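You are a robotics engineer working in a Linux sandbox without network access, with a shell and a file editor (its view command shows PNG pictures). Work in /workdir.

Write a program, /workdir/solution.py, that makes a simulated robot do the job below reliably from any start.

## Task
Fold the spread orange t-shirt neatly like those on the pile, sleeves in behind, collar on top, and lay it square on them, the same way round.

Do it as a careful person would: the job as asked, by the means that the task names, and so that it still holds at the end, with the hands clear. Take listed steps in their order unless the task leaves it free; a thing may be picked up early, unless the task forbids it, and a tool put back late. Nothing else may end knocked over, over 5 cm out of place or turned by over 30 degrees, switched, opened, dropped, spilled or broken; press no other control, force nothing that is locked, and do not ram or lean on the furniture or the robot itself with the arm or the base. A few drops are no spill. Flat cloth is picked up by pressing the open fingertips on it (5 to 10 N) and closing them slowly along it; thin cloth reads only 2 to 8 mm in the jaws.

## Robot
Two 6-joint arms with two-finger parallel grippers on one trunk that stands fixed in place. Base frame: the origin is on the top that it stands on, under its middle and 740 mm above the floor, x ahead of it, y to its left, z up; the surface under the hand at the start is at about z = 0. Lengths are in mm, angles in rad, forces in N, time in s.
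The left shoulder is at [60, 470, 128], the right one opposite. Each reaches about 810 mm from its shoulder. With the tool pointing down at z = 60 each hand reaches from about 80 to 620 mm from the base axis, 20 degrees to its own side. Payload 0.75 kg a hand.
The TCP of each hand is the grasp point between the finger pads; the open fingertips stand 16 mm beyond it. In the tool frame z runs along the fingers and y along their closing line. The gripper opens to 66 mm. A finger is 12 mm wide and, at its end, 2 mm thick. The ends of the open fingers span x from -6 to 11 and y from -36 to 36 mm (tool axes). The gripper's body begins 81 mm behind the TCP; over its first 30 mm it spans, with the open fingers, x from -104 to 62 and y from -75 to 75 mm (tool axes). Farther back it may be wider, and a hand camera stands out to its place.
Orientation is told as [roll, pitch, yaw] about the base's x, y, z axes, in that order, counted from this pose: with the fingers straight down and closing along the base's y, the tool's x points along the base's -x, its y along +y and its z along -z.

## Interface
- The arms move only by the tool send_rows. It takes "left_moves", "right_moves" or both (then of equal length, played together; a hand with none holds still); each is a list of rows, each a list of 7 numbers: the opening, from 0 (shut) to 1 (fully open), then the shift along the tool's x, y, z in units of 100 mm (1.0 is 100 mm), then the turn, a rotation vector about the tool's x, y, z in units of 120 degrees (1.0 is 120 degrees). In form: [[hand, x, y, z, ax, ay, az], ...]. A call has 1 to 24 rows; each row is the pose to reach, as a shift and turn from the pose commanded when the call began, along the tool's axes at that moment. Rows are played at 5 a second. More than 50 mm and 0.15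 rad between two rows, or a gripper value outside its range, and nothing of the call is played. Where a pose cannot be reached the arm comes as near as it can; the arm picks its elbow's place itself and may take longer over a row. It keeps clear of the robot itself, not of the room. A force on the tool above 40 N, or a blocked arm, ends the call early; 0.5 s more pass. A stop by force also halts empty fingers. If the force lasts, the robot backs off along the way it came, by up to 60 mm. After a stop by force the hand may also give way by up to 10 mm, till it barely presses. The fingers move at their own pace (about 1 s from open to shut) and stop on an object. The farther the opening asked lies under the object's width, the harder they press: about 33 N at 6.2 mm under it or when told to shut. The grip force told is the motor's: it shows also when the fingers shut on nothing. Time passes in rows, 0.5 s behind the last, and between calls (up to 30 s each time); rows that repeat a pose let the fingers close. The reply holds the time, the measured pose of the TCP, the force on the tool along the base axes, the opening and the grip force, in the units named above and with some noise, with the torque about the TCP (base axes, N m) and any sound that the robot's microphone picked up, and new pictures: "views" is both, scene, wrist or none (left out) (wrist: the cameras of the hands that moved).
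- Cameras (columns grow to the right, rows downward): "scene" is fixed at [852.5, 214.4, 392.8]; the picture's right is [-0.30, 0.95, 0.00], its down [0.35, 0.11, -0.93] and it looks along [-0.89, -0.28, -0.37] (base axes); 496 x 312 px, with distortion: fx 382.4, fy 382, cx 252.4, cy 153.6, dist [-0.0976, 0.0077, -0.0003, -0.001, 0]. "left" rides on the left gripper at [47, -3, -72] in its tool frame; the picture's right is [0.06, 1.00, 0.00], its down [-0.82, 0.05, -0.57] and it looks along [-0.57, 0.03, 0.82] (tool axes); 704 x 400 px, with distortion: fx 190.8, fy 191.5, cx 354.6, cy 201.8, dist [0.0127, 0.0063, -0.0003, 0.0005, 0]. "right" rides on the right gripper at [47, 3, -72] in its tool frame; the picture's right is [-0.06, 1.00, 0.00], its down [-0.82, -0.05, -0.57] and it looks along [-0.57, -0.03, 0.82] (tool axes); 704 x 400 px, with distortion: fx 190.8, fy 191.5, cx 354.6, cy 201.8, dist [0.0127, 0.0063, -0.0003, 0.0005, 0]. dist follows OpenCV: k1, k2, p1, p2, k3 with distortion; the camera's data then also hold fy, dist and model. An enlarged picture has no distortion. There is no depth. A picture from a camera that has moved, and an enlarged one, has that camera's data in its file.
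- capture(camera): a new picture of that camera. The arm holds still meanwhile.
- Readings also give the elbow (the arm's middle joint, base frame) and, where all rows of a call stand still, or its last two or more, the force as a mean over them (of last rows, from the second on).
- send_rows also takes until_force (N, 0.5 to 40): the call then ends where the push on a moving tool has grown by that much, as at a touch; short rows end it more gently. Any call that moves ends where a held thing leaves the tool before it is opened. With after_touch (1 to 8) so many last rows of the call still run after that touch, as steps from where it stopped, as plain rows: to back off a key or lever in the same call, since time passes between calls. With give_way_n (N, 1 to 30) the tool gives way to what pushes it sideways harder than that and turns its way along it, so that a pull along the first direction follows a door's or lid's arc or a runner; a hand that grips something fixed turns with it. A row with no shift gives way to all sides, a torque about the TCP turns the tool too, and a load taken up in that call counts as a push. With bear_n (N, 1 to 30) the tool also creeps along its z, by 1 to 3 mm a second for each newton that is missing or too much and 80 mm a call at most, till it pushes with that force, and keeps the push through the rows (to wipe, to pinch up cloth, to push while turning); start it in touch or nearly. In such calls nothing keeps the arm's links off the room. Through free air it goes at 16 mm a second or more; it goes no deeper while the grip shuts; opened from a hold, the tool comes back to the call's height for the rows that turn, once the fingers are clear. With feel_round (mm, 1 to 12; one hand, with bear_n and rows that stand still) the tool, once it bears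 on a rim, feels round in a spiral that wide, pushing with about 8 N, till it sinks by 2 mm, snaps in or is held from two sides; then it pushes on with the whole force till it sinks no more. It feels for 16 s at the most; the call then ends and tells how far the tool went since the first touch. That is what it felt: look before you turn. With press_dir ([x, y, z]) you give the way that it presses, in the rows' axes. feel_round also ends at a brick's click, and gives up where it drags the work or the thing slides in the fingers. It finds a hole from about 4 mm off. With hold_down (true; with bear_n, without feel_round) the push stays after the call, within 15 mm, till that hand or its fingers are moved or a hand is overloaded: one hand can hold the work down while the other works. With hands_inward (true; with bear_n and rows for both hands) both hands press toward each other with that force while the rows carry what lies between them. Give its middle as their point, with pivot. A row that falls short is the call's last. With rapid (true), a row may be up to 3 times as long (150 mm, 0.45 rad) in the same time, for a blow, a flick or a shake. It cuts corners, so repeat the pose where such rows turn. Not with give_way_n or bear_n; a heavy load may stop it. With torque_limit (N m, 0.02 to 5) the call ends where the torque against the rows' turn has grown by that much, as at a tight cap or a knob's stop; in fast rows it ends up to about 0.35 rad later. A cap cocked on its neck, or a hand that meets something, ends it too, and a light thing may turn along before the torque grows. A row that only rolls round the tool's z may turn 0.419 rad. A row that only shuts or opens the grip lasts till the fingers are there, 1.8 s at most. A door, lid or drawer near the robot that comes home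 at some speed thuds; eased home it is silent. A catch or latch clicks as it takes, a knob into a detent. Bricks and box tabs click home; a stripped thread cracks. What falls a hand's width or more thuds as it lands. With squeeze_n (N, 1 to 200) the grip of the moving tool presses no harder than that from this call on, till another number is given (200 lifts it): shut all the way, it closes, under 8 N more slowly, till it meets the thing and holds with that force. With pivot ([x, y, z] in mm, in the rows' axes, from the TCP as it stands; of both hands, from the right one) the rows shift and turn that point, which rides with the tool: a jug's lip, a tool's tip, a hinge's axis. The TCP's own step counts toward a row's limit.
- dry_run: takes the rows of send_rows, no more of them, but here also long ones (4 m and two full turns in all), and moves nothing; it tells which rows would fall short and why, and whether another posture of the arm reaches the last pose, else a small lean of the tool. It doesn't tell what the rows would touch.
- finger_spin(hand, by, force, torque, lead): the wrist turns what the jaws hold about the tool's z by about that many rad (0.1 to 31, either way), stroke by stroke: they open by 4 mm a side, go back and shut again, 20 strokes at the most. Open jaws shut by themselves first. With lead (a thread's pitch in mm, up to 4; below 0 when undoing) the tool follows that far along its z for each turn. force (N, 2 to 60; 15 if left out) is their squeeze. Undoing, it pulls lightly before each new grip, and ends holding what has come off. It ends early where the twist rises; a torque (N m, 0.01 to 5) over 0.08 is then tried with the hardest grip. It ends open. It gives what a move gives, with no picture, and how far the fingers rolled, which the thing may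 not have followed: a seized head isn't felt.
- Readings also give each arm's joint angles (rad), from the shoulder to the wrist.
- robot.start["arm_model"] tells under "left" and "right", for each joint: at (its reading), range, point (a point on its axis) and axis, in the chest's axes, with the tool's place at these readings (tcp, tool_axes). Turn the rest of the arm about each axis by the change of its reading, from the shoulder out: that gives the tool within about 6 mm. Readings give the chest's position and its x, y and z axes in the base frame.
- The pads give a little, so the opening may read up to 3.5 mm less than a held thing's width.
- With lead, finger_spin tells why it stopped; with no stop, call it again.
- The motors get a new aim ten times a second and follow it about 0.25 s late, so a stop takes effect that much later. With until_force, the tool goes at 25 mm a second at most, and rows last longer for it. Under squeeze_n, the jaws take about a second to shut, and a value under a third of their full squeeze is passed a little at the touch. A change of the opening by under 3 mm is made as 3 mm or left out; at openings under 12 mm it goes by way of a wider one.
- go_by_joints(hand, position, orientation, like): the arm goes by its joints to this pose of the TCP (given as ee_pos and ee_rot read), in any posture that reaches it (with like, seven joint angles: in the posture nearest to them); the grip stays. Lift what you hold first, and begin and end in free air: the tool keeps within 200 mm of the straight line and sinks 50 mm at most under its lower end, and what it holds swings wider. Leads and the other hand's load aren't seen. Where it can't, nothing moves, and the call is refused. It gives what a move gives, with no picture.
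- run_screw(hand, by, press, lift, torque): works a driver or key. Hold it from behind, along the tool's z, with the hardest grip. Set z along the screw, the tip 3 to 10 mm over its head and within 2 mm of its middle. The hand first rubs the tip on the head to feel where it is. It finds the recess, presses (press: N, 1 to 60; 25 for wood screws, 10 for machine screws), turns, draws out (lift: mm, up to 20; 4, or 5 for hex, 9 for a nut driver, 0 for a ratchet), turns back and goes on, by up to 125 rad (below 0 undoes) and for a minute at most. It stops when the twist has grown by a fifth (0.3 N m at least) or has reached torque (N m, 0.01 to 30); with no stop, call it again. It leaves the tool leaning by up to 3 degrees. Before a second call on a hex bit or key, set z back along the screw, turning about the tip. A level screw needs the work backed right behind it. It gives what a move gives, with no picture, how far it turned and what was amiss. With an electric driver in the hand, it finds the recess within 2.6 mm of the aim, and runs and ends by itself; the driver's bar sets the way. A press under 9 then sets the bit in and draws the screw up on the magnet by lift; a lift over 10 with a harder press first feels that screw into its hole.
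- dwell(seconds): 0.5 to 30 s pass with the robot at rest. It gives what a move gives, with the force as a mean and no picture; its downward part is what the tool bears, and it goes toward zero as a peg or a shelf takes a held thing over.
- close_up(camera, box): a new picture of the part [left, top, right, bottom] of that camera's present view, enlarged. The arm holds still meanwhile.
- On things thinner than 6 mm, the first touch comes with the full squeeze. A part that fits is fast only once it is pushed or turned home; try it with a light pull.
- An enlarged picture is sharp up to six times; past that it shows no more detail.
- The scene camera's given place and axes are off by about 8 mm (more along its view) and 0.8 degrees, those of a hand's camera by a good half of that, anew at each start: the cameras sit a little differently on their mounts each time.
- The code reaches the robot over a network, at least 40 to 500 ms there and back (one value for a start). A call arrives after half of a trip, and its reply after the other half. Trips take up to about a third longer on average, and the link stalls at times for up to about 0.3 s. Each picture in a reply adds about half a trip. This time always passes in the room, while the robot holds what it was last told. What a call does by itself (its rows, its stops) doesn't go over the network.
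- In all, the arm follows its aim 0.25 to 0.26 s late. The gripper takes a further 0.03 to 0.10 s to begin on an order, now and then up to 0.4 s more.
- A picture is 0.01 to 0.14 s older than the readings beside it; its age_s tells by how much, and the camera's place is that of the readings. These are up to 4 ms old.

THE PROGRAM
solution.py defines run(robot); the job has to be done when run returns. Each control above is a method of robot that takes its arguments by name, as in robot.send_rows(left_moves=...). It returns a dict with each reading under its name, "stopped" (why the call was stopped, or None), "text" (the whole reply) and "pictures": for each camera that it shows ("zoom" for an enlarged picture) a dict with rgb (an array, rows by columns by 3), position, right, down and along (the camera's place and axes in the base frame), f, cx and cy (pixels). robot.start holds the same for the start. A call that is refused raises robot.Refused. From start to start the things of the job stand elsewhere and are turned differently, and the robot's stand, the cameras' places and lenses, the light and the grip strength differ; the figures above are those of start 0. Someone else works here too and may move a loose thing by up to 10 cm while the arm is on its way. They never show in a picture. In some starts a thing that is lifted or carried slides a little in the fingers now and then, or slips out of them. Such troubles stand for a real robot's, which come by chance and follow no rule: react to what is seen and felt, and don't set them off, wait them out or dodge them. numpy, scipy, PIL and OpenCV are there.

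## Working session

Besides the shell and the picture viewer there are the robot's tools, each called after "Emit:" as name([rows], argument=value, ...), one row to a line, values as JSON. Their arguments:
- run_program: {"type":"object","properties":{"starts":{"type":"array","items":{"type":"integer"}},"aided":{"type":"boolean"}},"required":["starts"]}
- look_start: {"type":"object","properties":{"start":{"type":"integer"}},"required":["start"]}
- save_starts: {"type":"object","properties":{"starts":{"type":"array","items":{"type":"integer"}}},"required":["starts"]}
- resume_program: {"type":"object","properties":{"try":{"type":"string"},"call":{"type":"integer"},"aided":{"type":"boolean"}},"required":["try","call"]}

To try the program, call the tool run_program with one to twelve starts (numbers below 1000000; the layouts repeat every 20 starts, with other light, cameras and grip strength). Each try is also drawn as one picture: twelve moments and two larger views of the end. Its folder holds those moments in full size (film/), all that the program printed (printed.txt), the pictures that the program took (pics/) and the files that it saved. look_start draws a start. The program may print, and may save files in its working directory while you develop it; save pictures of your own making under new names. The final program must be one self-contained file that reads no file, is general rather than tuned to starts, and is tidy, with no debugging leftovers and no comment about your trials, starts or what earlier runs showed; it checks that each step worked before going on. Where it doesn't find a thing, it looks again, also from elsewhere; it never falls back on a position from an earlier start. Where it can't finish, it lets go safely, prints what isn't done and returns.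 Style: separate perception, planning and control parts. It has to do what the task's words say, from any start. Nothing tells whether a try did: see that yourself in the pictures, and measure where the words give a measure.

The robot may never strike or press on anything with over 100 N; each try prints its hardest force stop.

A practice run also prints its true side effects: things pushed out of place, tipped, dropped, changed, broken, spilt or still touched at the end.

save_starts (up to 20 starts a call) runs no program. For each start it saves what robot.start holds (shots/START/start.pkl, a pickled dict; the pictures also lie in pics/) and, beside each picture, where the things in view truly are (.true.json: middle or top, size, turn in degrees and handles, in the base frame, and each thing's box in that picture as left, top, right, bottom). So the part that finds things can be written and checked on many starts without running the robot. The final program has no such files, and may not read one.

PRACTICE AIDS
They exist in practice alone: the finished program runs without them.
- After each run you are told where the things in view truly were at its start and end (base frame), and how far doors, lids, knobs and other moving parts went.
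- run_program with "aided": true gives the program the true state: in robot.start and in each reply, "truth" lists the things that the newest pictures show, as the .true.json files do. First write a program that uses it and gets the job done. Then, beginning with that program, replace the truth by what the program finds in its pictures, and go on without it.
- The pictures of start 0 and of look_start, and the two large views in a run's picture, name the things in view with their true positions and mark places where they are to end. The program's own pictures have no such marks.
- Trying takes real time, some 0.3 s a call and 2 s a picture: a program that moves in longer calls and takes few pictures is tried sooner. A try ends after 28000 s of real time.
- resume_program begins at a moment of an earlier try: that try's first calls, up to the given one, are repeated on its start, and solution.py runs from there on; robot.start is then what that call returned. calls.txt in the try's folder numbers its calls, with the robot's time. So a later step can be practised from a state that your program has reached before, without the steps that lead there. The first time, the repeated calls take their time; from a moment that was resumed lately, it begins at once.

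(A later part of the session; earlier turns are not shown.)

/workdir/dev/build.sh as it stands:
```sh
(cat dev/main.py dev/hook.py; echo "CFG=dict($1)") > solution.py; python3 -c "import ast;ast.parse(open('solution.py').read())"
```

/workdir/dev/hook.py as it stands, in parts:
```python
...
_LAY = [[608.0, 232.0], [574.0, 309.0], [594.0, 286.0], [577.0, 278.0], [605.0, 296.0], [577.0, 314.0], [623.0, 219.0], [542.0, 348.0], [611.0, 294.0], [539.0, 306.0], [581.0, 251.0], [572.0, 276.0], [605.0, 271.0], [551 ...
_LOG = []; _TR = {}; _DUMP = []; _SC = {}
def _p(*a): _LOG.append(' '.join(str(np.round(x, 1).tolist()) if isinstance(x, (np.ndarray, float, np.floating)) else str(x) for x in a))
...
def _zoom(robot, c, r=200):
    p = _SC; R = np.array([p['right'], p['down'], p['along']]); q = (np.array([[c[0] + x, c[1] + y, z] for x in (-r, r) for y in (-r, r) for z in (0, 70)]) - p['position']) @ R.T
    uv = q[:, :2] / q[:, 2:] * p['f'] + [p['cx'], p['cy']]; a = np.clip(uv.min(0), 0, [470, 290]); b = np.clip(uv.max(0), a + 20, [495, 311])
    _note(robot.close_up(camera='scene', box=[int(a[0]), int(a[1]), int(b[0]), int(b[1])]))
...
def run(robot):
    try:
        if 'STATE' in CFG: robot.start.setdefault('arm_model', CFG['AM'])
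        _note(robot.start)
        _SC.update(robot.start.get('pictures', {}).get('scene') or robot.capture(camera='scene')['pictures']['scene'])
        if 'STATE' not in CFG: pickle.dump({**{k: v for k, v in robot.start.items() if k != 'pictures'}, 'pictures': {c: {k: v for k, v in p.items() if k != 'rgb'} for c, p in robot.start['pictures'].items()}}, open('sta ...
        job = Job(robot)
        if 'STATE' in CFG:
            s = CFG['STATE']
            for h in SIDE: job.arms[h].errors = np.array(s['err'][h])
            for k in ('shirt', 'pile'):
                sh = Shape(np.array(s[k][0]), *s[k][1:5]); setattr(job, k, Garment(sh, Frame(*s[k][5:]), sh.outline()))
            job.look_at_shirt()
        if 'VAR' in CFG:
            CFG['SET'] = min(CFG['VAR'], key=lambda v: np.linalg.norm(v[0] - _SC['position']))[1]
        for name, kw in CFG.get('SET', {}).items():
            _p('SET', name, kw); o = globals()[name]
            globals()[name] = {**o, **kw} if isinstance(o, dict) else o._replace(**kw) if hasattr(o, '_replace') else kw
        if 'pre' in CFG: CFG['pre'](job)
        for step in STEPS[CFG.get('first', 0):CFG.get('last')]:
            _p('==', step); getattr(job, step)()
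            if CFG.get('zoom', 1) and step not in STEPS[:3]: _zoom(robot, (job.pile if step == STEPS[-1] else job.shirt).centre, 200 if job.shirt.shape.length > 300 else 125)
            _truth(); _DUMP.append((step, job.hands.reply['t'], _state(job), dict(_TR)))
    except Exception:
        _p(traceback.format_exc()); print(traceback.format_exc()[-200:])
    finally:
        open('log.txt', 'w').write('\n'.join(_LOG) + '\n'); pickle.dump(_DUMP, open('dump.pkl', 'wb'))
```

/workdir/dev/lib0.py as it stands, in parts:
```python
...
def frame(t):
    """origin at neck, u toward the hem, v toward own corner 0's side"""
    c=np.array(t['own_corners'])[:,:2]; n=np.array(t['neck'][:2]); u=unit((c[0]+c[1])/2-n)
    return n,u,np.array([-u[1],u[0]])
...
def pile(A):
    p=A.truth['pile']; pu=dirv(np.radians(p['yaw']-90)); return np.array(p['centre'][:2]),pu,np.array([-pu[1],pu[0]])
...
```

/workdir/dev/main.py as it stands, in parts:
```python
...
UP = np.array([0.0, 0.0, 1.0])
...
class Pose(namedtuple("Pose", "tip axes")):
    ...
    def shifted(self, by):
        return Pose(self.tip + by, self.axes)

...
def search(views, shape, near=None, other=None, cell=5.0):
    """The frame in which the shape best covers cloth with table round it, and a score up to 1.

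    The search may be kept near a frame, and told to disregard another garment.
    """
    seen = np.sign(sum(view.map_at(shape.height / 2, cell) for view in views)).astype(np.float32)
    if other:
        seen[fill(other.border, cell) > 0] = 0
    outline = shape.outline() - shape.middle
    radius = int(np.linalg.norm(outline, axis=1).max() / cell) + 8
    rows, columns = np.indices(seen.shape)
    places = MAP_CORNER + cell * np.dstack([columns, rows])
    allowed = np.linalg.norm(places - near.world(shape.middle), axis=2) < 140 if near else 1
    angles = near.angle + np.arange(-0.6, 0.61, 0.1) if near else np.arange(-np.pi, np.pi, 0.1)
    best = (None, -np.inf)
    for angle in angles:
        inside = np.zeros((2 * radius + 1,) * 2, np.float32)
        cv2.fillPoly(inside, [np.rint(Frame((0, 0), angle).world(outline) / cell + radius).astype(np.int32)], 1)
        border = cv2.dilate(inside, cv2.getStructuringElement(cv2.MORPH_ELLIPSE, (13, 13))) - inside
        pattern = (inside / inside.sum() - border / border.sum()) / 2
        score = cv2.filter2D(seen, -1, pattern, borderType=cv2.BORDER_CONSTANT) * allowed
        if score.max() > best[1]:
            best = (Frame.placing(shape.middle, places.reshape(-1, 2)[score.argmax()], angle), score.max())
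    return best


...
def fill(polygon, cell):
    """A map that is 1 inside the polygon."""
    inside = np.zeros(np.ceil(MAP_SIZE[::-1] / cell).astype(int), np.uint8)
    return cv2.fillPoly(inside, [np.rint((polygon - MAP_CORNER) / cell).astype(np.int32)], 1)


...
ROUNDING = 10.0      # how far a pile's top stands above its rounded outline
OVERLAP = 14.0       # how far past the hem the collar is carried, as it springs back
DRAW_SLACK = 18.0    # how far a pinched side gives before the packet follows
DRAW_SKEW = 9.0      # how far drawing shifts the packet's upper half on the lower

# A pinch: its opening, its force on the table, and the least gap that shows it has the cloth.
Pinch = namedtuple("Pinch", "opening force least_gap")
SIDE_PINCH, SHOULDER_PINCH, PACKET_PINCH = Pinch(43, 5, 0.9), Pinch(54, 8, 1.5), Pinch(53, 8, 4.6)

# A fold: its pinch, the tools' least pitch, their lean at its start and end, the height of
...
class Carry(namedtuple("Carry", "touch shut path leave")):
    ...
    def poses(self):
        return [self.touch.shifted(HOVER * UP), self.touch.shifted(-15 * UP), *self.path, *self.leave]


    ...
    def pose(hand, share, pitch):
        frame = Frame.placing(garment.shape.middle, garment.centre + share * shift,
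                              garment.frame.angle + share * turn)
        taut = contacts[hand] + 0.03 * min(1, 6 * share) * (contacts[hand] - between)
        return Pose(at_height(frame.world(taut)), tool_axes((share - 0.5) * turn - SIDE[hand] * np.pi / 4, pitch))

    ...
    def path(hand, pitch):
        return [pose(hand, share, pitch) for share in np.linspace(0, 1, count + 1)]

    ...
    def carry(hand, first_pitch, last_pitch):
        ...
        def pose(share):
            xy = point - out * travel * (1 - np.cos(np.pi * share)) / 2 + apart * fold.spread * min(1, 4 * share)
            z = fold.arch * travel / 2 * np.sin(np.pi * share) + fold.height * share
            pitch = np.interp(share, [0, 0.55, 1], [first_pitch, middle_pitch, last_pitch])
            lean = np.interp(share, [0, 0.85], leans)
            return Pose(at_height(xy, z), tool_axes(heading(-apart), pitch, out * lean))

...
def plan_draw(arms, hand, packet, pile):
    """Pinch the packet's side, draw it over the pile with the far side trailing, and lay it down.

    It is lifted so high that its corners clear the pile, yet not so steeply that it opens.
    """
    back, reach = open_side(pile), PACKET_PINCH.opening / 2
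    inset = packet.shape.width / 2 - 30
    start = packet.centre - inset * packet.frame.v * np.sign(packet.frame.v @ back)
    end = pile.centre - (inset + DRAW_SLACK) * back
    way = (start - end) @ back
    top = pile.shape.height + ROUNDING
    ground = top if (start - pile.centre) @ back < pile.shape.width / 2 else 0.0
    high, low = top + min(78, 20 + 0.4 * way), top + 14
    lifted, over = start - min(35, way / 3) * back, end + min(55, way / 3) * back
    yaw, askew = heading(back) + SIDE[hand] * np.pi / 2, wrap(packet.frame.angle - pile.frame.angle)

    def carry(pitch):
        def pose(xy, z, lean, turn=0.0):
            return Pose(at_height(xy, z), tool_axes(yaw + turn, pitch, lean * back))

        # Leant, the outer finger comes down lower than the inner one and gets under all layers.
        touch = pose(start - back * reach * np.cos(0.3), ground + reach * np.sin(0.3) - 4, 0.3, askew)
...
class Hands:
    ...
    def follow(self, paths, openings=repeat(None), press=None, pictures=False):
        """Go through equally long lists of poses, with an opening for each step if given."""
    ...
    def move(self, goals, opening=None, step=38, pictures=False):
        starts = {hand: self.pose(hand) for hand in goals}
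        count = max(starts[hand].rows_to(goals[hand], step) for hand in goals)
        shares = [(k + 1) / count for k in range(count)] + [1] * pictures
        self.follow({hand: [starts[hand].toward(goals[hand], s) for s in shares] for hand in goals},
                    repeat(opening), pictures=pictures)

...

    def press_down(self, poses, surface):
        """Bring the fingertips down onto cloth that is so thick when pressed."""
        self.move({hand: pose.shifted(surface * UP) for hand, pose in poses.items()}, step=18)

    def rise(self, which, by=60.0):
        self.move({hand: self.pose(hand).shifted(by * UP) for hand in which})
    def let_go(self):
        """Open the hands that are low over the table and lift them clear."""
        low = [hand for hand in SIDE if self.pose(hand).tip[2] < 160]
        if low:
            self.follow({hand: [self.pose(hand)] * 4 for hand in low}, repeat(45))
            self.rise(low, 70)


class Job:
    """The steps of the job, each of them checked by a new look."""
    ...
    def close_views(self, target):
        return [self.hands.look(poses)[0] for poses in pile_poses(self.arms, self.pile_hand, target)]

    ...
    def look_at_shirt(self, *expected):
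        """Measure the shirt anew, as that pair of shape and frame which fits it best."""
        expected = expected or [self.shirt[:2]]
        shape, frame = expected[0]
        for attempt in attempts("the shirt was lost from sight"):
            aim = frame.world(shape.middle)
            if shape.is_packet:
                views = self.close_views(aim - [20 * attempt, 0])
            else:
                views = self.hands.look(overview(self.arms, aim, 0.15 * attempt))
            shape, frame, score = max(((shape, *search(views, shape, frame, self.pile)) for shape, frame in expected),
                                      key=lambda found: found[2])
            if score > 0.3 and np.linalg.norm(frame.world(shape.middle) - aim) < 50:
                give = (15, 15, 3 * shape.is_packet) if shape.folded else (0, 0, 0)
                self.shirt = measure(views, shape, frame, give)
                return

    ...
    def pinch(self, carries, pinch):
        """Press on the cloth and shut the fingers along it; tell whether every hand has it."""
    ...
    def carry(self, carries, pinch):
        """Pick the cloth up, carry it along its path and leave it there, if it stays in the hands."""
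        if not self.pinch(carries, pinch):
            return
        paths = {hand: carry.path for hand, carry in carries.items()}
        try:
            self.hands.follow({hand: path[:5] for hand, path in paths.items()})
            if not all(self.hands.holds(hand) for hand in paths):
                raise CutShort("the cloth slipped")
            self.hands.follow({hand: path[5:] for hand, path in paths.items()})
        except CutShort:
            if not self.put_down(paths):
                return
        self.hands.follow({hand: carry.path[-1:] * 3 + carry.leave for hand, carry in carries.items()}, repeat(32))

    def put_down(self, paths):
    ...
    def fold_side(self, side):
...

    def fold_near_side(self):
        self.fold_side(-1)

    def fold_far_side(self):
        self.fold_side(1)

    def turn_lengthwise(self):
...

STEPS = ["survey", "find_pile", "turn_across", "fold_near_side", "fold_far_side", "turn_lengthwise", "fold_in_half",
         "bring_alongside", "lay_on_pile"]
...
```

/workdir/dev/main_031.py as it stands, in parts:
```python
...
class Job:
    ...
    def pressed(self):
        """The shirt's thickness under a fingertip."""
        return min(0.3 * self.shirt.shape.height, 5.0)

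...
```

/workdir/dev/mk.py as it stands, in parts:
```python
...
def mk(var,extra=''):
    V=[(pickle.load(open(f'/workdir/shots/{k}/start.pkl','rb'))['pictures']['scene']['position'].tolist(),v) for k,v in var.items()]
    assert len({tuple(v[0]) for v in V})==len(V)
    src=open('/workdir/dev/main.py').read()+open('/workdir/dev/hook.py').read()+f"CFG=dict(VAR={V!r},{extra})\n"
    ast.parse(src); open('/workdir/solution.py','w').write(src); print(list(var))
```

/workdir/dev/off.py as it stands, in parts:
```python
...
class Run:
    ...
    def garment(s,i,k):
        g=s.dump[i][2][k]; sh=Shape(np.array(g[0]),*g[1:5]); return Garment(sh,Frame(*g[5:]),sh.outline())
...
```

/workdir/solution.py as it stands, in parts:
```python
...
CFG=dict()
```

View /tmp/a.png

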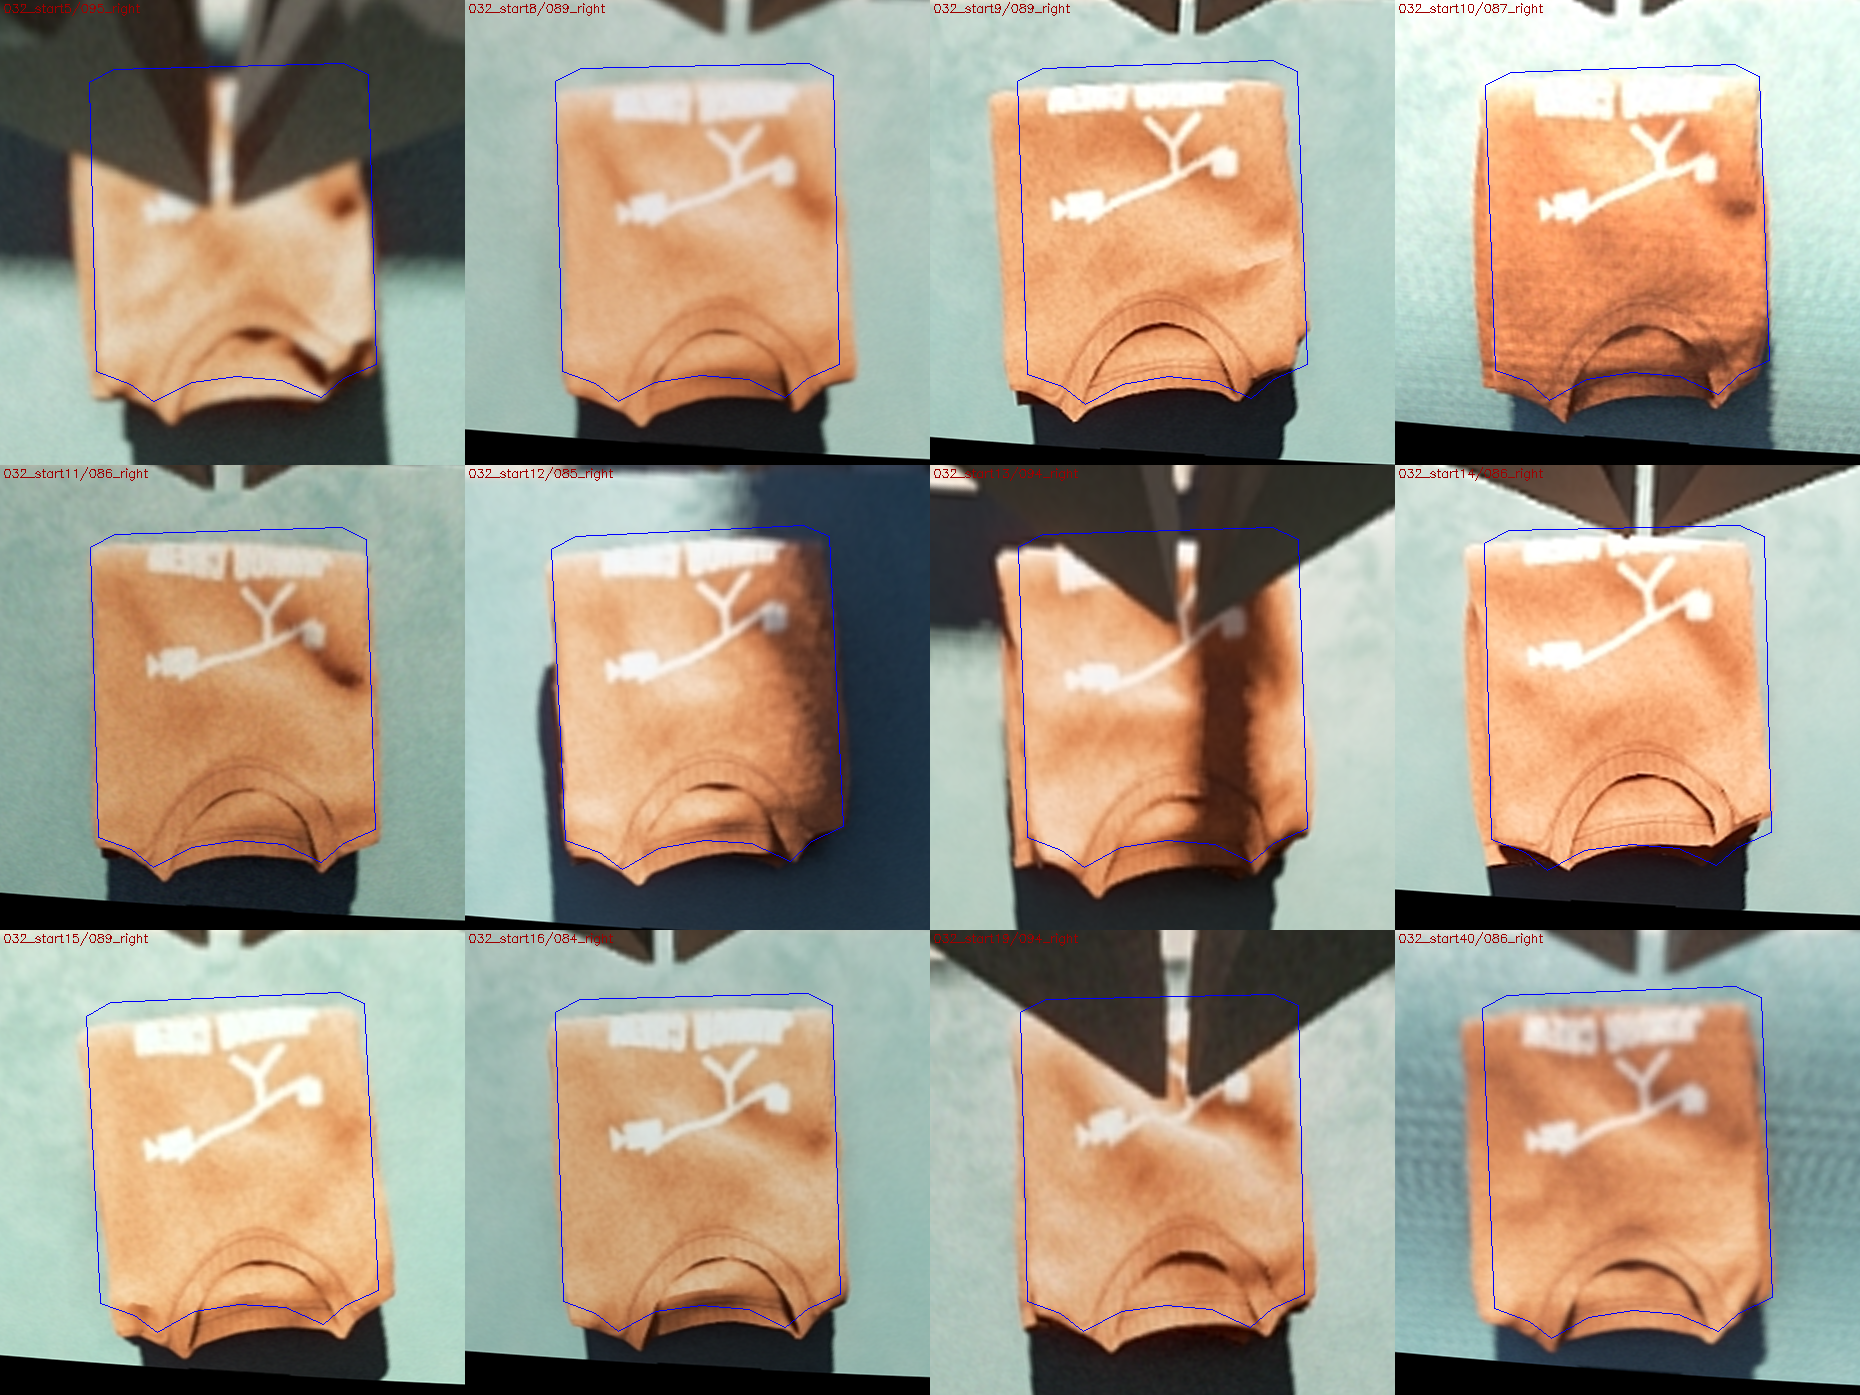

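```bash
cd /workdir && cp dev/main.py dev/main_032.py && python3 - <<'E'
p='dev/main.py'; s=open(p).read()
def rep(a,b):
    global s
    assert s.count(a)==1,(s.count(a),a); s=s.replace(a,b)
rep('''    The search may be kept near a frame, and told to disregard another garment.''','''    The search may be kept near a frame. Cloth where the other garment lies counts less.''')
rep("seen[fill(other.border, cell) > 0] = 0","seen[fill(other.border, cell) > 0] *= 0.35")
rep("OVERLAP = 14.0       #","OVERLAP = 8.0        #")
rep("DRAW_SKEW = 9.0      # how far drawing shifts the packet's upper half on the lower\n",
    "DRAW_SKEW = 12.0     # how far drawing shifts the packet's upper half on the lower\nDRAW_DRIFT = 7.0     # how far the drawn packet drifts toward its collar end\n")
rep('''# A pinch: its opening, its force on the table, and the least gap that shows it has the cloth.
Pinch = namedtuple("Pinch", "opening force least_gap")
SIDE_PINCH, SHOULDER_PINCH, PACKET_PINCH = Pinch(43, 5, 0.9), Pinch(54, 8, 1.5), Pinch(53, 8, 4.6)
''','''# A pinch: its opening, its force on the table, the least gap that shows it has the cloth,
# and the opening that lets go.
Pinch = namedtuple("Pinch", "opening force least_gap release")
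SIDE_PINCH = Pinch(43, 5, 0.9, 32)
SHOULDER_PINCH = Pinch(54, 8, 1.5, 32)
PACKET_PINCH = Pinch(53, 8, 4.6, 26)
''')
rep("end = pile.centre - (inset + DRAW_SLACK) * back","end = pile.centre - (inset + DRAW_SLACK) * back + DRAW_DRIFT * pile.frame.u")
rep("top + 14\n","top + 16\n")
rep("        self.hands.follow({hand: carry.path[-1:] * 3 + carry.leave for hand, carry in carries.items()}, repeat(32))",
    "        self.hands.follow({hand: carry.path[-1:] * 3 + carry.leave for hand, carry in carries.items()},\n                          repeat(pinch.release))")
rep("self.close_views(aim - [20 * attempt, 0])","self.close_views(aim + [10 * attempt, 0])")
rep('''    def press_down(self, poses, surface):
        """Bring the fingertips down onto cloth that is so thick when pressed."""
        self.move({hand: pose.shifted(surface * UP) for hand, pose in poses.items()}, step=18)

''','')
rep('''    def fold_near_side(self):
        self.fold_side(-1)

    def fold_far_side(self):
        self.fold_side(1)
''','''    def fold_sides(self):
        for side in (-1, 1):
            self.fold_side(side)
''')
i=s.index('STEPS = [')
s=s[:i]+'''STEPS = [(Job.survey, "finding the shirt"),
         (Job.find_pile, "finding the pile"),
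         (Job.fold_sides, "folding the sides and sleeves in"),
         (Job.fold_in_half, "folding the collar half on top"),
         (Job.bring_alongside, "bringing the shirt to the pile"),
         (Job.lay_on_pile, "laying it square on the pile")]


def run(robot):
    job = Job(robot)
    for done, (step, _) in enumerate(STEPS):
        try:
            step(job)
        except (Trouble, robot.Refused) as trouble:
            with suppress(Trouble, robot.Refused):
                job.hands.let_go()
            print(f"Stopped: {trouble}. Not done: {', '.join(name for _, name in STEPS[done:])}.")
            return
    print("The shirt lies folded on the pile.")
'''
open(p,'w').write(s)
p='dev/hook.py'; s=open(p).read()
rep('''        for step in STEPS[CFG.get('first', 0):CFG.get('last')]:
            _p('==', step); getattr(job, step)()
            if CFG.get('zoom', 1) and step not in STEPS[:3]: _zoom(robot, (job.pile if step == STEPS[-1] else job.shirt)''','''        for step in _STEPS[CFG.get('first', 0):CFG.get('last')]:
            _p('==', step); _NOW[0] = step; getattr(job, step)()
            if CFG.get('zoom', 1) and step not in _STEPS[:3]: _zoom(robot, (job.pile if step == _STEPS[-1] else job.shirt)''')
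rep("_LOG = [];",'''_STEPS = ["survey", "find_pile", "turn_across", "fold_near_side", "fold_far_side", "turn_lengthwise", "fold_in_half", "bring_alongside", "lay_on_pile"]
Job.fold_near_side = lambda s: s.fold_side(-1); Job.fold_far_side = lambda s: s.fold_side(1); _NOW = [None]
_LOG = [];''')
open(p,'w').write(s)
E
cat dev/t8.py | head -30; cp dev/main.py solution.py; python3 -m pyflakes solution.py 2>&1 | head
```

```text
from plantest import *
strip=sh.side_in(-1,180).side_in(1,180)._replace(length=444); pile=G(strip._replace(length=217,height=32),(437,-297),0.03)
for a in(0,.04,-.04):
  print('angle',a)
  for x in(305,315,325,335,345,355):
    o=[]
    for y in(-20,-10,0,10,20):
        plan_half_fold(arms,G(strip,(x,y),LENGTHWISE+a),pile); o.append(f'{max(T[:2]):.2f}/{max(T[2:]):.2f}'); T.clear()
    print(x,*o)
def why(arm,plan,start=0.):
    for t in np.arange(start,.95,.05):
        P=plan(t); bad=[(i,arm.inverse(p)[[1,2,3,4,5]],int(np.hypot(*(p.tip + np.array([(-104, -30, -127), (-104, 30, -127)]) @ p.axes.T).T[:2]).min())) for i,p in enumerate(P) if not arm.reaches(p)]
        if not bad: return t
        if len(P)>3 and round(t*20)%2==0: print(arm.shoulder[1]>0,round(t,2),bad[0],bad[-1])
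    return 9
main.least_tilt=why
plan_half_fold(arms,G(strip,(335,0),LENGTHWISE-.04),pile)
python3.13: No module named pyflakes
```

Emit:
run_program(starts=[100,101,102,103,104,106,107,117,118,105,113,119])

```text
start 100: the program ran to its end; ended at 169 s after 59 calls; force stops 0; side effects: none; picture: runs/033_start100/film.png
truly, at the start (base frame, mm): orange t-shirt middle [374.0, 69.0, 2.0], its own corners (two of the hem, then the upper outer ends) [[608.0, 232.0, 2.0], [603.0, -101.0, 2.0], [255.0, -181.0, 3.0], [263.0, 323.0, 3.0]], the middle of its top edge [171.0, 72.0, 2.0], 100% lying open; folded orange t-shirt middle [437.0, -347.0, 31.0], turned 91.0 degrees; folded orange t-shirt middle [439.0, -350.0, 10.0], turned 89.0 degrees
truly, at the end (base frame, mm): orange t-shirt middle [441.0, -343.0, 54.0], its own corners (two of the hem, then the upper outer ends) [[349.0, -399.0, 57.0], [337.0, -318.0, 51.0], [431.0, -378.0, 59.0], [455.0, -359.0, 46.0]], the middle of its top edge [342.0, -361.0, 50.0], 26% lying open; folded orange t-shirt middle [437.0, -347.0, 31.0], turned 91.0 degrees; folded orange t-shirt middle [439.0, -350.0, 10.0], turned 89.0 degrees
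The shirt lies folded on the pile.

start 101: the program ran to its end; ended at 196 s after 59 calls; force stops 0; side effects: none; picture: runs/033_start101/film.png
truly, at the start (base frame, mm): orange t-shirt middle [364.0, 116.0, 2.0], its own corners (two of the hem, then the upper outer ends) [[574.0, 309.0, 2.0], [613.0, -22.0, 2.0], [280.0, -147.0, 3.0], [220.0, 354.0, 3.0]], the middle of its top edge [163.0, 93.0, 2.0], 100% lying open; folded orange t-shirt middle [437.0, -297.0, 31.0], turned 91.0 degrees; folded orange t-shirt middle [439.0, -300.0, 10.0], turned 89.0 degrees
truly, at the end (base frame, mm): orange t-shirt middle [444.0, -298.0, 55.0], its own corners (two of the hem, then the upper outer ends) [[344.0, -326.0, 56.0], [338.0, -264.0, 51.0], [425.0, -334.0, 54.0], [425.0, -251.0, 51.0]], the middle of its top edge [341.0, -307.0, 55.0], 25% lying open; folded orange t-shirt middle [437.0, -297.0, 31.0], turned 91.0 degrees; folded orange t-shirt middle [439.0, -300.0, 10.0], turned 89.0 degrees
The shirt lies folded on the pile.

start 102: the program ran to its end; ended at 171 s after 59 calls; force stops 0; side effects: none; picture: runs/033_start102/film.png
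truly, at the start (base frame, mm): orange t-shirt middle [356.0, 129.0, 2.0], its own corners (two of the hem, then the upper outer ends) [[594.0, 286.0, 2.0], [580.0, -47.0, 2.0], [231.0, -118.0, 3.0], [252.0, 386.0, 3.0]], the middle of its top edge [153.0, 138.0, 2.0], 100% lying open; folded orange t-shirt middle [437.0, -297.0, 31.0], turned 91.0 degrees; folded orange t-shirt middle [439.0, -300.0, 10.0], turned 89.0 degrees
truly, at the end (base frame, mm): orange t-shirt middle [446.0, -291.0, 54.0], its own corners (two of the hem, then the upper outer ends) [[349.0, -342.0, 48.0], [340.0, -254.0, 51.0], [433.0, -324.0, 51.0], [431.0, -249.0, 51.0]], the middle of its top edge [342.0, -295.0, 51.0], 27% lying open; folded orange t-shirt middle [437.0, -298.0, 31.0], turned 91.0 degrees; folded orange t-shirt middle [439.0, -300.0, 10.0], turned 89.0 degrees
The shirt lies folded on the pile.

start 103: the program ran to its end; ended at 180 s after 59 calls; force stops 0; side effects: none; picture: runs/033_start103/film.png
truly, at the start (base frame, mm): orange t-shirt middle [341.0, 117.0, 2.0], its own corners (two of the hem, then the upper outer ends) [[577.0, 278.0, 2.0], [568.0, -55.0, 2.0], [219.0, -132.0, 3.0], [233.0, 372.0, 3.0]], the middle of its top edge [138.0, 122.0, 2.0], 100% lying open; folded orange t-shirt middle [437.0, -297.0, 31.0], turned 91.0 degrees; folded orange t-shirt middle [439.0, -300.0, 10.0], turned 89.0 degrees
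truly, at the end (base frame, mm): orange t-shirt middle [441.0, -299.0, 55.0], its own corners (two of the hem, then the upper outer ends) [[344.0, -351.0, 56.0], [347.0, -286.0, 51.0], [426.0, -325.0, 56.0], [465.0, -304.0, 47.0]], the middle of its top edge [337.0, -311.0, 49.0], 26% lying open; folded orange t-shirt middle [437.0, -297.0, 31.0], turned 91.0 degrees; folded orange t-shirt middle [439.0, -300.0, 10.0], turned 89.0 degrees
The shirt lies folded on the pile.

start 104: the program ran to its end; ended at 184 s after 59 calls; force stops 0; side effects: none; picture: runs/033_start104/film.png
truly, at the start (base frame, mm): orange t-shirt middle [351.0, 167.0, 2.0], its own corners (two of the hem, then the upper outer ends) [[605.0, 296.0, 2.0], [554.0, -33.0, 2.0], [198.0, -65.0, 3.0], [277.0, 434.0, 3.0]], the middle of its top edge [151.0, 198.0, 2.0], 100% lying open; folded orange t-shirt middle [437.0, -297.0, 31.0], turned 91.0 degrees; folded orange t-shirt middle [439.0, -300.0, 10.0], turned 89.0 degrees
truly, at the end (base frame, mm): orange t-shirt middle [437.0, -299.0, 55.0], its own corners (two of the hem, then the upper outer ends) [[342.0, -336.0, 54.0], [335.0, -270.0, 52.0], [424.0, -334.0, 58.0], [428.0, -313.0, 46.0]], the middle of its top edge [333.0, -315.0, 53.0], 26% lying open; folded orange t-shirt middle [437.0, -297.0, 31.0], turned 91.0 degrees; folded orange t-shirt middle [439.0, -300.0, 10.0], turned 89.0 degrees
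The shirt lies folded on the pile.

start 106: the program ran to its end; ended at 328 s after 116 calls; force stops 0; side effects: none; picture: runs/033_start106/film.png
truly, at the start (base frame, mm): orange t-shirt middle [390.0, 55.0, 2.0], its own corners (two of the hem, then the upper outer ends) [[623.0, 219.0, 2.0], [619.0, -114.0, 2.0], [272.0, -196.0, 3.0], [278.0, 309.0, 3.0]], the middle of its top edge [187.0, 58.0, 2.0], 100% lying open; folded orange t-shirt middle [437.0, -347.0, 31.0], turned 91.0 degrees; folded orange t-shirt middle [439.0, -350.0, 10.0], turned 89.0 degrees
truly, at the end (base frame, mm): orange t-shirt middle [434.0, -83.0, 14.0], its own corners (two of the hem, then the upper outer ends) [[332.0, -127.0, 17.0], [342.0, -66.0, 9.0], [417.0, -113.0, 14.0], [420.0, -84.0, 5.0]], the middle of its top edge [328.0, -80.0, 8.0], 27% lying open
Stopped: the folded shirt does not get onto the pile. Not done: laying it square on the pile.

start 107: the program ran to its end; ended at 174 s after 60 calls; force stops 0; side effects: none; picture: runs/033_start107/film.png
truly, at the start (base frame, mm): orange t-shirt middle [333.0, 154.0, 2.0], its own corners (two of the hem, then the upper outer ends) [[542.0, 348.0, 2.0], [583.0, 17.0, 2.0], [250.0, -110.0, 3.0], [188.0, 391.0, 3.0]], the middle of its top edge [132.0, 130.0, 2.0], 100% lying open; folded orange t-shirt middle [437.0, -297.0, 31.0], turned 91.0 degrees; folded orange t-shirt middle [439.0, -300.0, 10.0], turned 89.0 degrees
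truly, at the end (base frame, mm): orange t-shirt middle [447.0, -295.0, 54.0], its own corners (two of the hem, then the upper outer ends) [[349.0, -327.0, 57.0], [344.0, -262.0, 52.0], [429.0, -335.0, 55.0], [420.0, -244.0, 51.0]], the middle of its top edge [344.0, -296.0, 52.0], 26% lying open; folded orange t-shirt middle [437.0, -298.0, 31.0], turned 91.0 degrees; folded orange t-shirt middle [439.0, -300.0, 10.0], turned 89.0 degrees
The shirt lies folded on the pile.

start 117: the program ran to its end; ended at 174 s after 59 calls; force stops 0; side effects: none; picture: runs/033_start117/film.png
truly, at the start (base frame, mm): orange t-shirt middle [362.0, 118.0, 2.0], its own corners (two of the hem, then the upper outer ends) [[609.0, 259.0, 2.0], [575.0, -72.0, 2.0], [222.0, -122.0, 3.0], [274.0, 380.0, 3.0]], the middle of its top edge [160.0, 138.0, 2.0], 100% lying open; folded orange t-shirt middle [437.0, -297.0, 31.0], turned 91.0 degrees; folded orange t-shirt middle [439.0, -300.0, 10.0], turned 89.0 degrees
truly, at the end (base frame, mm): orange t-shirt middle [446.0, -292.0, 54.0], its own corners (two of the hem, then the upper outer ends) [[346.0, -339.0, 58.0], [339.0, -260.0, 52.0], [428.0, -315.0, 55.0], [442.0, -293.0, 46.0]], the middle of its top edge [344.0, -312.0, 50.0], 27% lying open; folded orange t-shirt middle [437.0, -297.0, 31.0], turned 91.0 degrees; folded orange t-shirt middle [439.0, -300.0, 10.0], turned 89.0 degrees
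The shirt lies folded on the pile.

start 118: the program ran to its end; ended at 183 s after 59 calls; force stops 0; side effects: none; picture: runs/033_start118/film.png
truly, at the start (base frame, mm): orange t-shirt middle [374.0, 144.0, 2.0], its own corners (two of the hem, then the upper outer ends) [[609.0, 306.0, 2.0], [602.0, -27.0, 2.0], [254.0, -106.0, 3.0], [264.0, 399.0, 3.0]], the middle of its top edge [171.0, 148.0, 2.0], 100% lying open; folded orange t-shirt middle [437.0, -297.0, 31.0], turned 91.0 degrees; folded orange t-shirt middle [439.0, -300.0, 10.0], turned 89.0 degrees
truly, at the end (base frame, mm): orange t-shirt middle [447.0, -295.0, 54.0], its own corners (two of the hem, then the upper outer ends) [[354.0, -339.0, 51.0], [342.0, -262.0, 52.0], [432.0, -324.0, 58.0], [439.0, -307.0, 47.0]], the middle of its top edge [343.0, -299.0, 50.0], 27% lying open; folded orange t-shirt middle [437.0, -297.0, 31.0], turned 91.0 degrees
The shirt lies folded on the pile.

start 105: the program ran to its end; ended at 183 s after 60 calls; force stops 0; side effects: none; picture: runs/033_start105/film.png
truly, at the start (base frame, mm): orange t-shirt middle [352.0, 139.0, 2.0], its own corners (two of the hem, then the upper outer ends) [[577.0, 314.0, 2.0], [590.0, -18.0, 2.0], [247.0, -118.0, 3.0], [227.0, 386.0, 3.0]], the middle of its top edge [149.0, 131.0, 2.0], 100% lying open; folded orange t-shirt middle [437.0, -297.0, 31.0], turned 91.0 degrees; folded orange t-shirt middle [439.0, -300.0, 10.0], turned 89.0 degrees
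truly, at the end (base frame, mm): orange t-shirt middle [443.0, -299.0, 55.0], its own corners (two of the hem, then the upper outer ends) [[343.0, -325.0, 55.0], [339.0, -259.0, 51.0], [428.0, -336.0, 58.0], [460.0, -320.0, 47.0]], the middle of its top edge [337.0, -301.0, 52.0], 26% lying open; folded orange t-shirt middle [437.0, -300.0, 31.0], turned 91.0 degrees; folded orange t-shirt middle [439.0, -300.0, 10.0], turned 89.0 degrees
The shirt lies folded on the pile.

start 113: the program ran to its end; ended at 174 s after 60 calls; force stops 0; side effects: none; picture: runs/033_start113/film.png
truly, at the start (base frame, mm): orange t-shirt middle [332.0, 110.0, 2.0], its own corners (two of the hem, then the upper outer ends) [[551.0, 292.0, 2.0], [575.0, -40.0, 2.0], [235.0, -150.0, 3.0], [199.0, 353.0, 3.0]], the middle of its top edge [130.0, 95.0, 2.0], 100% lying open; folded orange t-shirt middle [437.0, -297.0, 31.0], turned 91.0 degrees; folded orange t-shirt middle [439.0, -300.0, 10.0], turned 89.0 degrees
truly, at the end (base frame, mm): orange t-shirt middle [444.0, -293.0, 54.0], its own corners (two of the hem, then the upper outer ends) [[349.0, -352.0, 53.0], [337.0, -262.0, 52.0], [432.0, -323.0, 54.0], [453.0, -300.0, 46.0]], the middle of its top edge [340.0, -308.0, 54.0], 27% lying open; folded orange t-shirt middle [437.0, -297.0, 31.0], turned 91.0 degrees; folded orange t-shirt middle [439.0, -300.0, 10.0], turned 89.0 degrees
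The shirt lies folded on the pile.

start 119: the program ran to its end; ended at 167 s after 60 calls; force stops 0; side effects: none; picture: runs/033_start119/film.png
truly, at the start (base frame, mm): orange t-shirt middle [363.0, 143.0, 2.0], its own corners (two of the hem, then the upper outer ends) [[578.0, 331.0, 2.0], [609.0, -1.0, 2.0], [272.0, -118.0, 3.0], [225.0, 384.0, 3.0]], the middle of its top edge [161.0, 125.0, 2.0], 100% lying open; folded orange t-shirt middle [437.0, -297.0, 31.0], turned 91.0 degrees; folded orange t-shirt middle [439.0, -300.0, 10.0], turned 89.0 degrees
truly, at the end (base frame, mm): orange t-shirt middle [444.0, -298.0, 56.0], its own corners (two of the hem, then the upper outer ends) [[355.0, -338.0, 43.0], [343.0, -276.0, 58.0], [431.0, -321.0, 56.0], [469.0, -318.0, 47.0]], the middle of its top edge [346.0, -313.0, 50.0], 25% lying open; folded orange t-shirt middle [437.0, -297.0, 31.0], turned 91.0 degrees; folded orange t-shirt middle [439.0, -300.0, 10.0], turned 89.0 degrees
The shirt lies folded on the pile.
```

```bash
cd /workdir && sed -n '46,72p' runs/033_start106/calls.txt | cut -c1-200; ls runs/033_start106/pics | tail -30 | grep png | tr '\n' ' '; cat dev/res.py
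```

```text
46 126.7 s send_rows
47 127.7 s send_rows
48 130.3 s send_rows
49 134.0 s send_rows
50 137.6 s send_rows
51 141.3 s send_rows
52 145.1 s send_rows
53 146.6 s send_rows
54 149.7 s send_rows
55 152.5 s send_rows
56 153.5 s send_rows
57 156.3 s send_rows
58 160.0 s send_rows
59 163.7 s send_rows
60 167.4 s send_rows
61 171.0 s send_rows
62 174.7 s send_rows
63 177.5 s send_rows
64 178.9 s send_rows
65 181.1 s send_rows
66 182.1 s send_rows
67 184.7 s send_rows
68 188.4 s send_rows
69 192.2 s send_rows
70 193.6 s send_rows
71 196.9 s send_rows
72 199.5 s send_rows
133_right.png 135_right.png 136_left.png 136_right.png 137_right.png 138_left.png 138_right.png 139_right.png 141_right.png 146_left.png 146_right.png 147_right.png 149_left.png 149_right.png 150_right.png import sys,pickle,ast
# res.py run first_step "cfg" [extra.py]
sys.path.insert(0,'dev'); d='runs/'+sys.argv[1]; first=int(sys.argv[2])
from main import STEPS
D=[x for x in pickle.load(open(d+'/dump.pkl','rb')) if x[0]==STEPS[first-1]][0]
calls=[l.split() for l in open(d+'/calls.txt')]
call=[c[0] for c in calls if abs(float(c[1])-D[1])<0.06 and c[3]=='send_rows'][0]
AM=pickle.load(open('shots/0/start.pkl','rb'))['arm_model']
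try: AM=pickle.load(open(d+'/start.pkl','rb'))['arm_model']
except Exception: pass
import json; AM=json.loads(json.dumps(AM,default=lambda a:a.tolist()))
src=open('dev/main.py').read()+''.join(open(f).read() for f in sys.argv[4:])+open('dev/hook.py').read()+f"CFG=dict(first={first},STATE={D[2]!r},AM={AM!r},{sys.argv[3]})\n"
ast.parse(src); open('solution.py','w').write(src); print('call',call)
```

View /workdir/runs/033_start106/film.png

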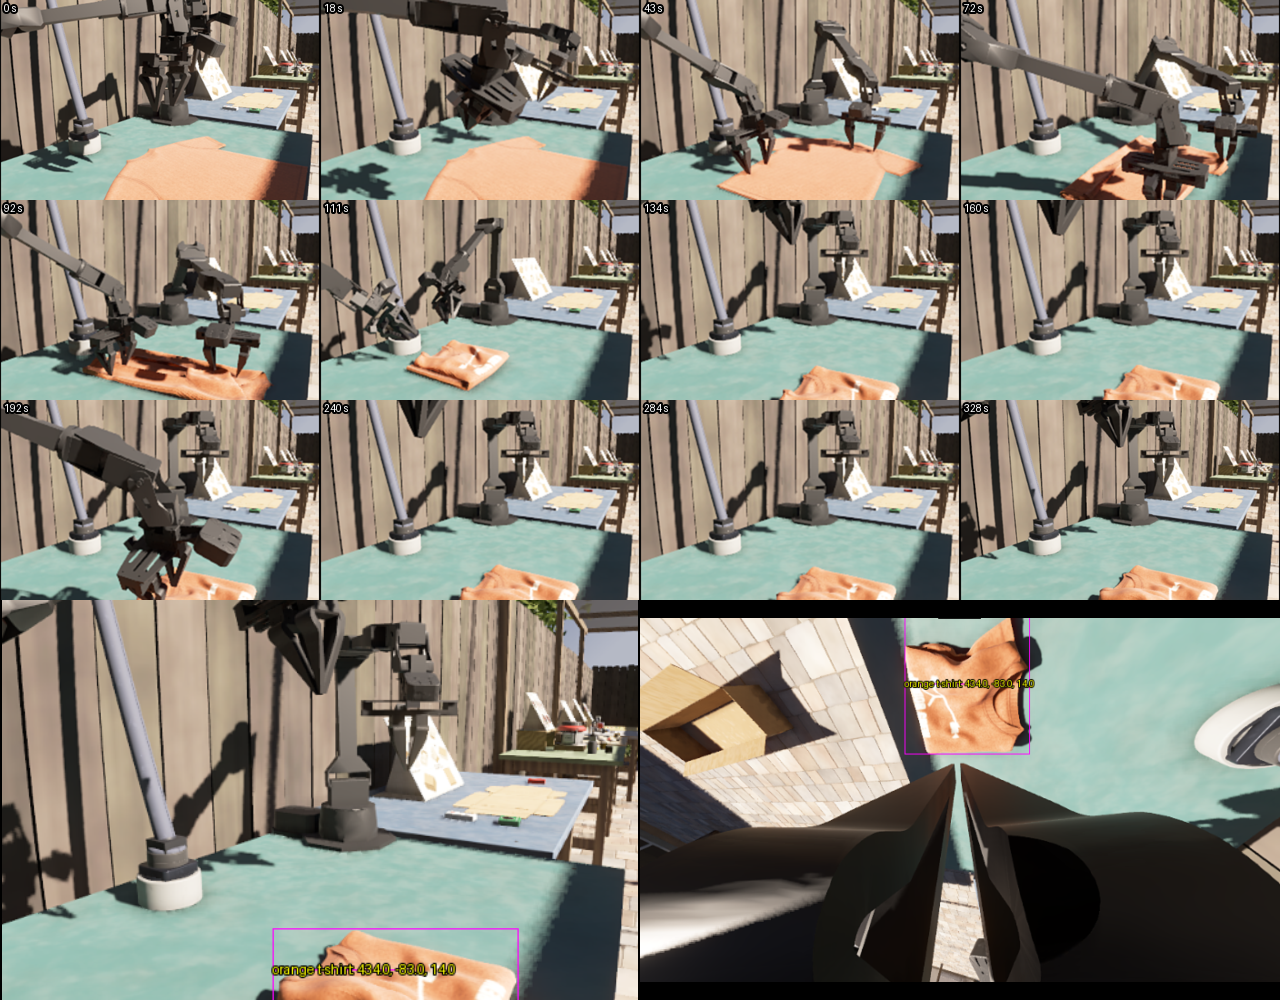

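```bash
cd /workdir && cp dev/main.py dev/main_033.py && sed -i 's/^from main import STEPS/STEPS = ["survey", "find_pile", "turn_across", "fold_near_side", "fold_far_side", "turn_lengthwise", "fold_in_half", "bring_alongside", "lay_on_pile"]/' dev/res.py && bash dev/build.sh "zoom=0"
```

```text
(no output)
```

Emit:
run_program(starts=[106,6,26,46], aided=true)

```text
start 106: the program ran to its end; ended at 163 s after 59 calls; force stops 0; side effects: none; picture: runs/034_start106/film.png
truly, at the start (base frame, mm): orange t-shirt middle [390.0, 55.0, 2.0], its own corners (two of the hem, then the upper outer ends) [[623.0, 219.0, 2.0], [619.0, -114.0, 2.0], [272.0, -196.0, 3.0], [278.0, 309.0, 3.0]], the middle of its top edge [187.0, 58.0, 2.0], 100% lying open; folded orange t-shirt middle [437.0, -347.0, 31.0], turned 91.0 degrees; folded orange t-shirt middle [439.0, -350.0, 10.0], turned 89.0 degrees
truly, at the end (base frame, mm): orange t-shirt middle [449.0, -337.0, 53.0], its own corners (two of the hem, then the upper outer ends) [[353.0, -391.0, 57.0], [341.0, -302.0, 52.0], [437.0, -358.0, 55.0], [451.0, -349.0, 47.0]], the middle of its top edge [344.0, -344.0, 49.0], 28% lying open; folded orange t-shirt middle [437.0, -348.0, 31.0], turned 91.0 degrees

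start 6: the program ran to its end; ended at 174 s after 59 calls; force stops 0; side effects: none; picture: runs/034_start6/film.png
truly, at the start (base frame, mm): orange t-shirt middle [390.0, 55.0, 2.0], its own corners (two of the hem, then the upper outer ends) [[623.0, 219.0, 2.0], [619.0, -114.0, 2.0], [272.0, -196.0, 3.0], [278.0, 309.0, 3.0]], the middle of its top edge [187.0, 58.0, 2.0], 100% lying open; folded orange t-shirt middle [437.0, -347.0, 31.0], turned 91.0 degrees; folded orange t-shirt middle [439.0, -350.0, 10.0], turned 89.0 degrees
truly, at the end (base frame, mm): orange t-shirt middle [446.0, -345.0, 53.0], its own corners (two of the hem, then the upper outer ends) [[352.0, -395.0, 52.0], [342.0, -310.0, 51.0], [428.0, -375.0, 56.0], [463.0, -373.0, 46.0]], the middle of its top edge [342.0, -351.0, 50.0], 27% lying open; folded orange t-shirt middle [437.0, -348.0, 31.0], turned 91.0 degrees

start 26: the program ran to its end; ended at 179 s after 59 calls; force stops 0; side effects: none; picture: runs/034_start26/film.png
truly, at the start (base frame, mm): orange t-shirt middle [390.0, 55.0, 2.0], its own corners (two of the hem, then the upper outer ends) [[623.0, 219.0, 2.0], [619.0, -114.0, 2.0], [272.0, -196.0, 3.0], [278.0, 309.0, 3.0]], the middle of its top edge [187.0, 58.0, 2.0], 100% lying open; folded orange t-shirt middle [437.0, -347.0, 31.0], turned 91.0 degrees; folded orange t-shirt middle [439.0, -350.0, 10.0], turned 89.0 degrees
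truly, at the end (base frame, mm): orange t-shirt middle [450.0, -342.0, 56.0], its own corners (two of the hem, then the upper outer ends) [[347.0, -386.0, 55.0], [347.0, -330.0, 58.0], [436.0, -363.0, 52.0], [454.0, -324.0, 46.0]], the middle of its top edge [350.0, -350.0, 58.0], 25% lying open; folded orange t-shirt middle [437.0, -347.0, 31.0], turned 91.0 degrees

start 46: the program ran to its end; ended at 199 s after 70 calls; force stops 0; side effects: none; picture: runs/034_start46/film.png
truly, at the start (base frame, mm): orange t-shirt middle [390.0, 55.0, 2.0], its own corners (two of the hem, then the upper outer ends) [[623.0, 219.0, 2.0], [619.0, -114.0, 2.0], [272.0, -196.0, 3.0], [278.0, 309.0, 3.0]], the middle of its top edge [187.0, 58.0, 2.0], 100% lying open; folded orange t-shirt middle [437.0, -347.0, 31.0], turned 91.0 degrees; folded orange t-shirt middle [439.0, -350.0, 10.0], turned 89.0 degrees
truly, at the end (base frame, mm): orange t-shirt middle [449.0, -342.0, 55.0], its own corners (two of the hem, then the upper outer ends) [[347.0, -388.0, 56.0], [344.0, -333.0, 53.0], [448.0, -364.0, 51.0], [454.0, -327.0, 46.0]], the middle of its top edge [348.0, -349.0, 55.0], 26% lying open; folded orange t-shirt middle [437.0, -347.0, 31.0], turned 91.0 degrees; folded orange t-shirt middle [439.0, -350.0, 10.0], turned 89.0 degrees
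```

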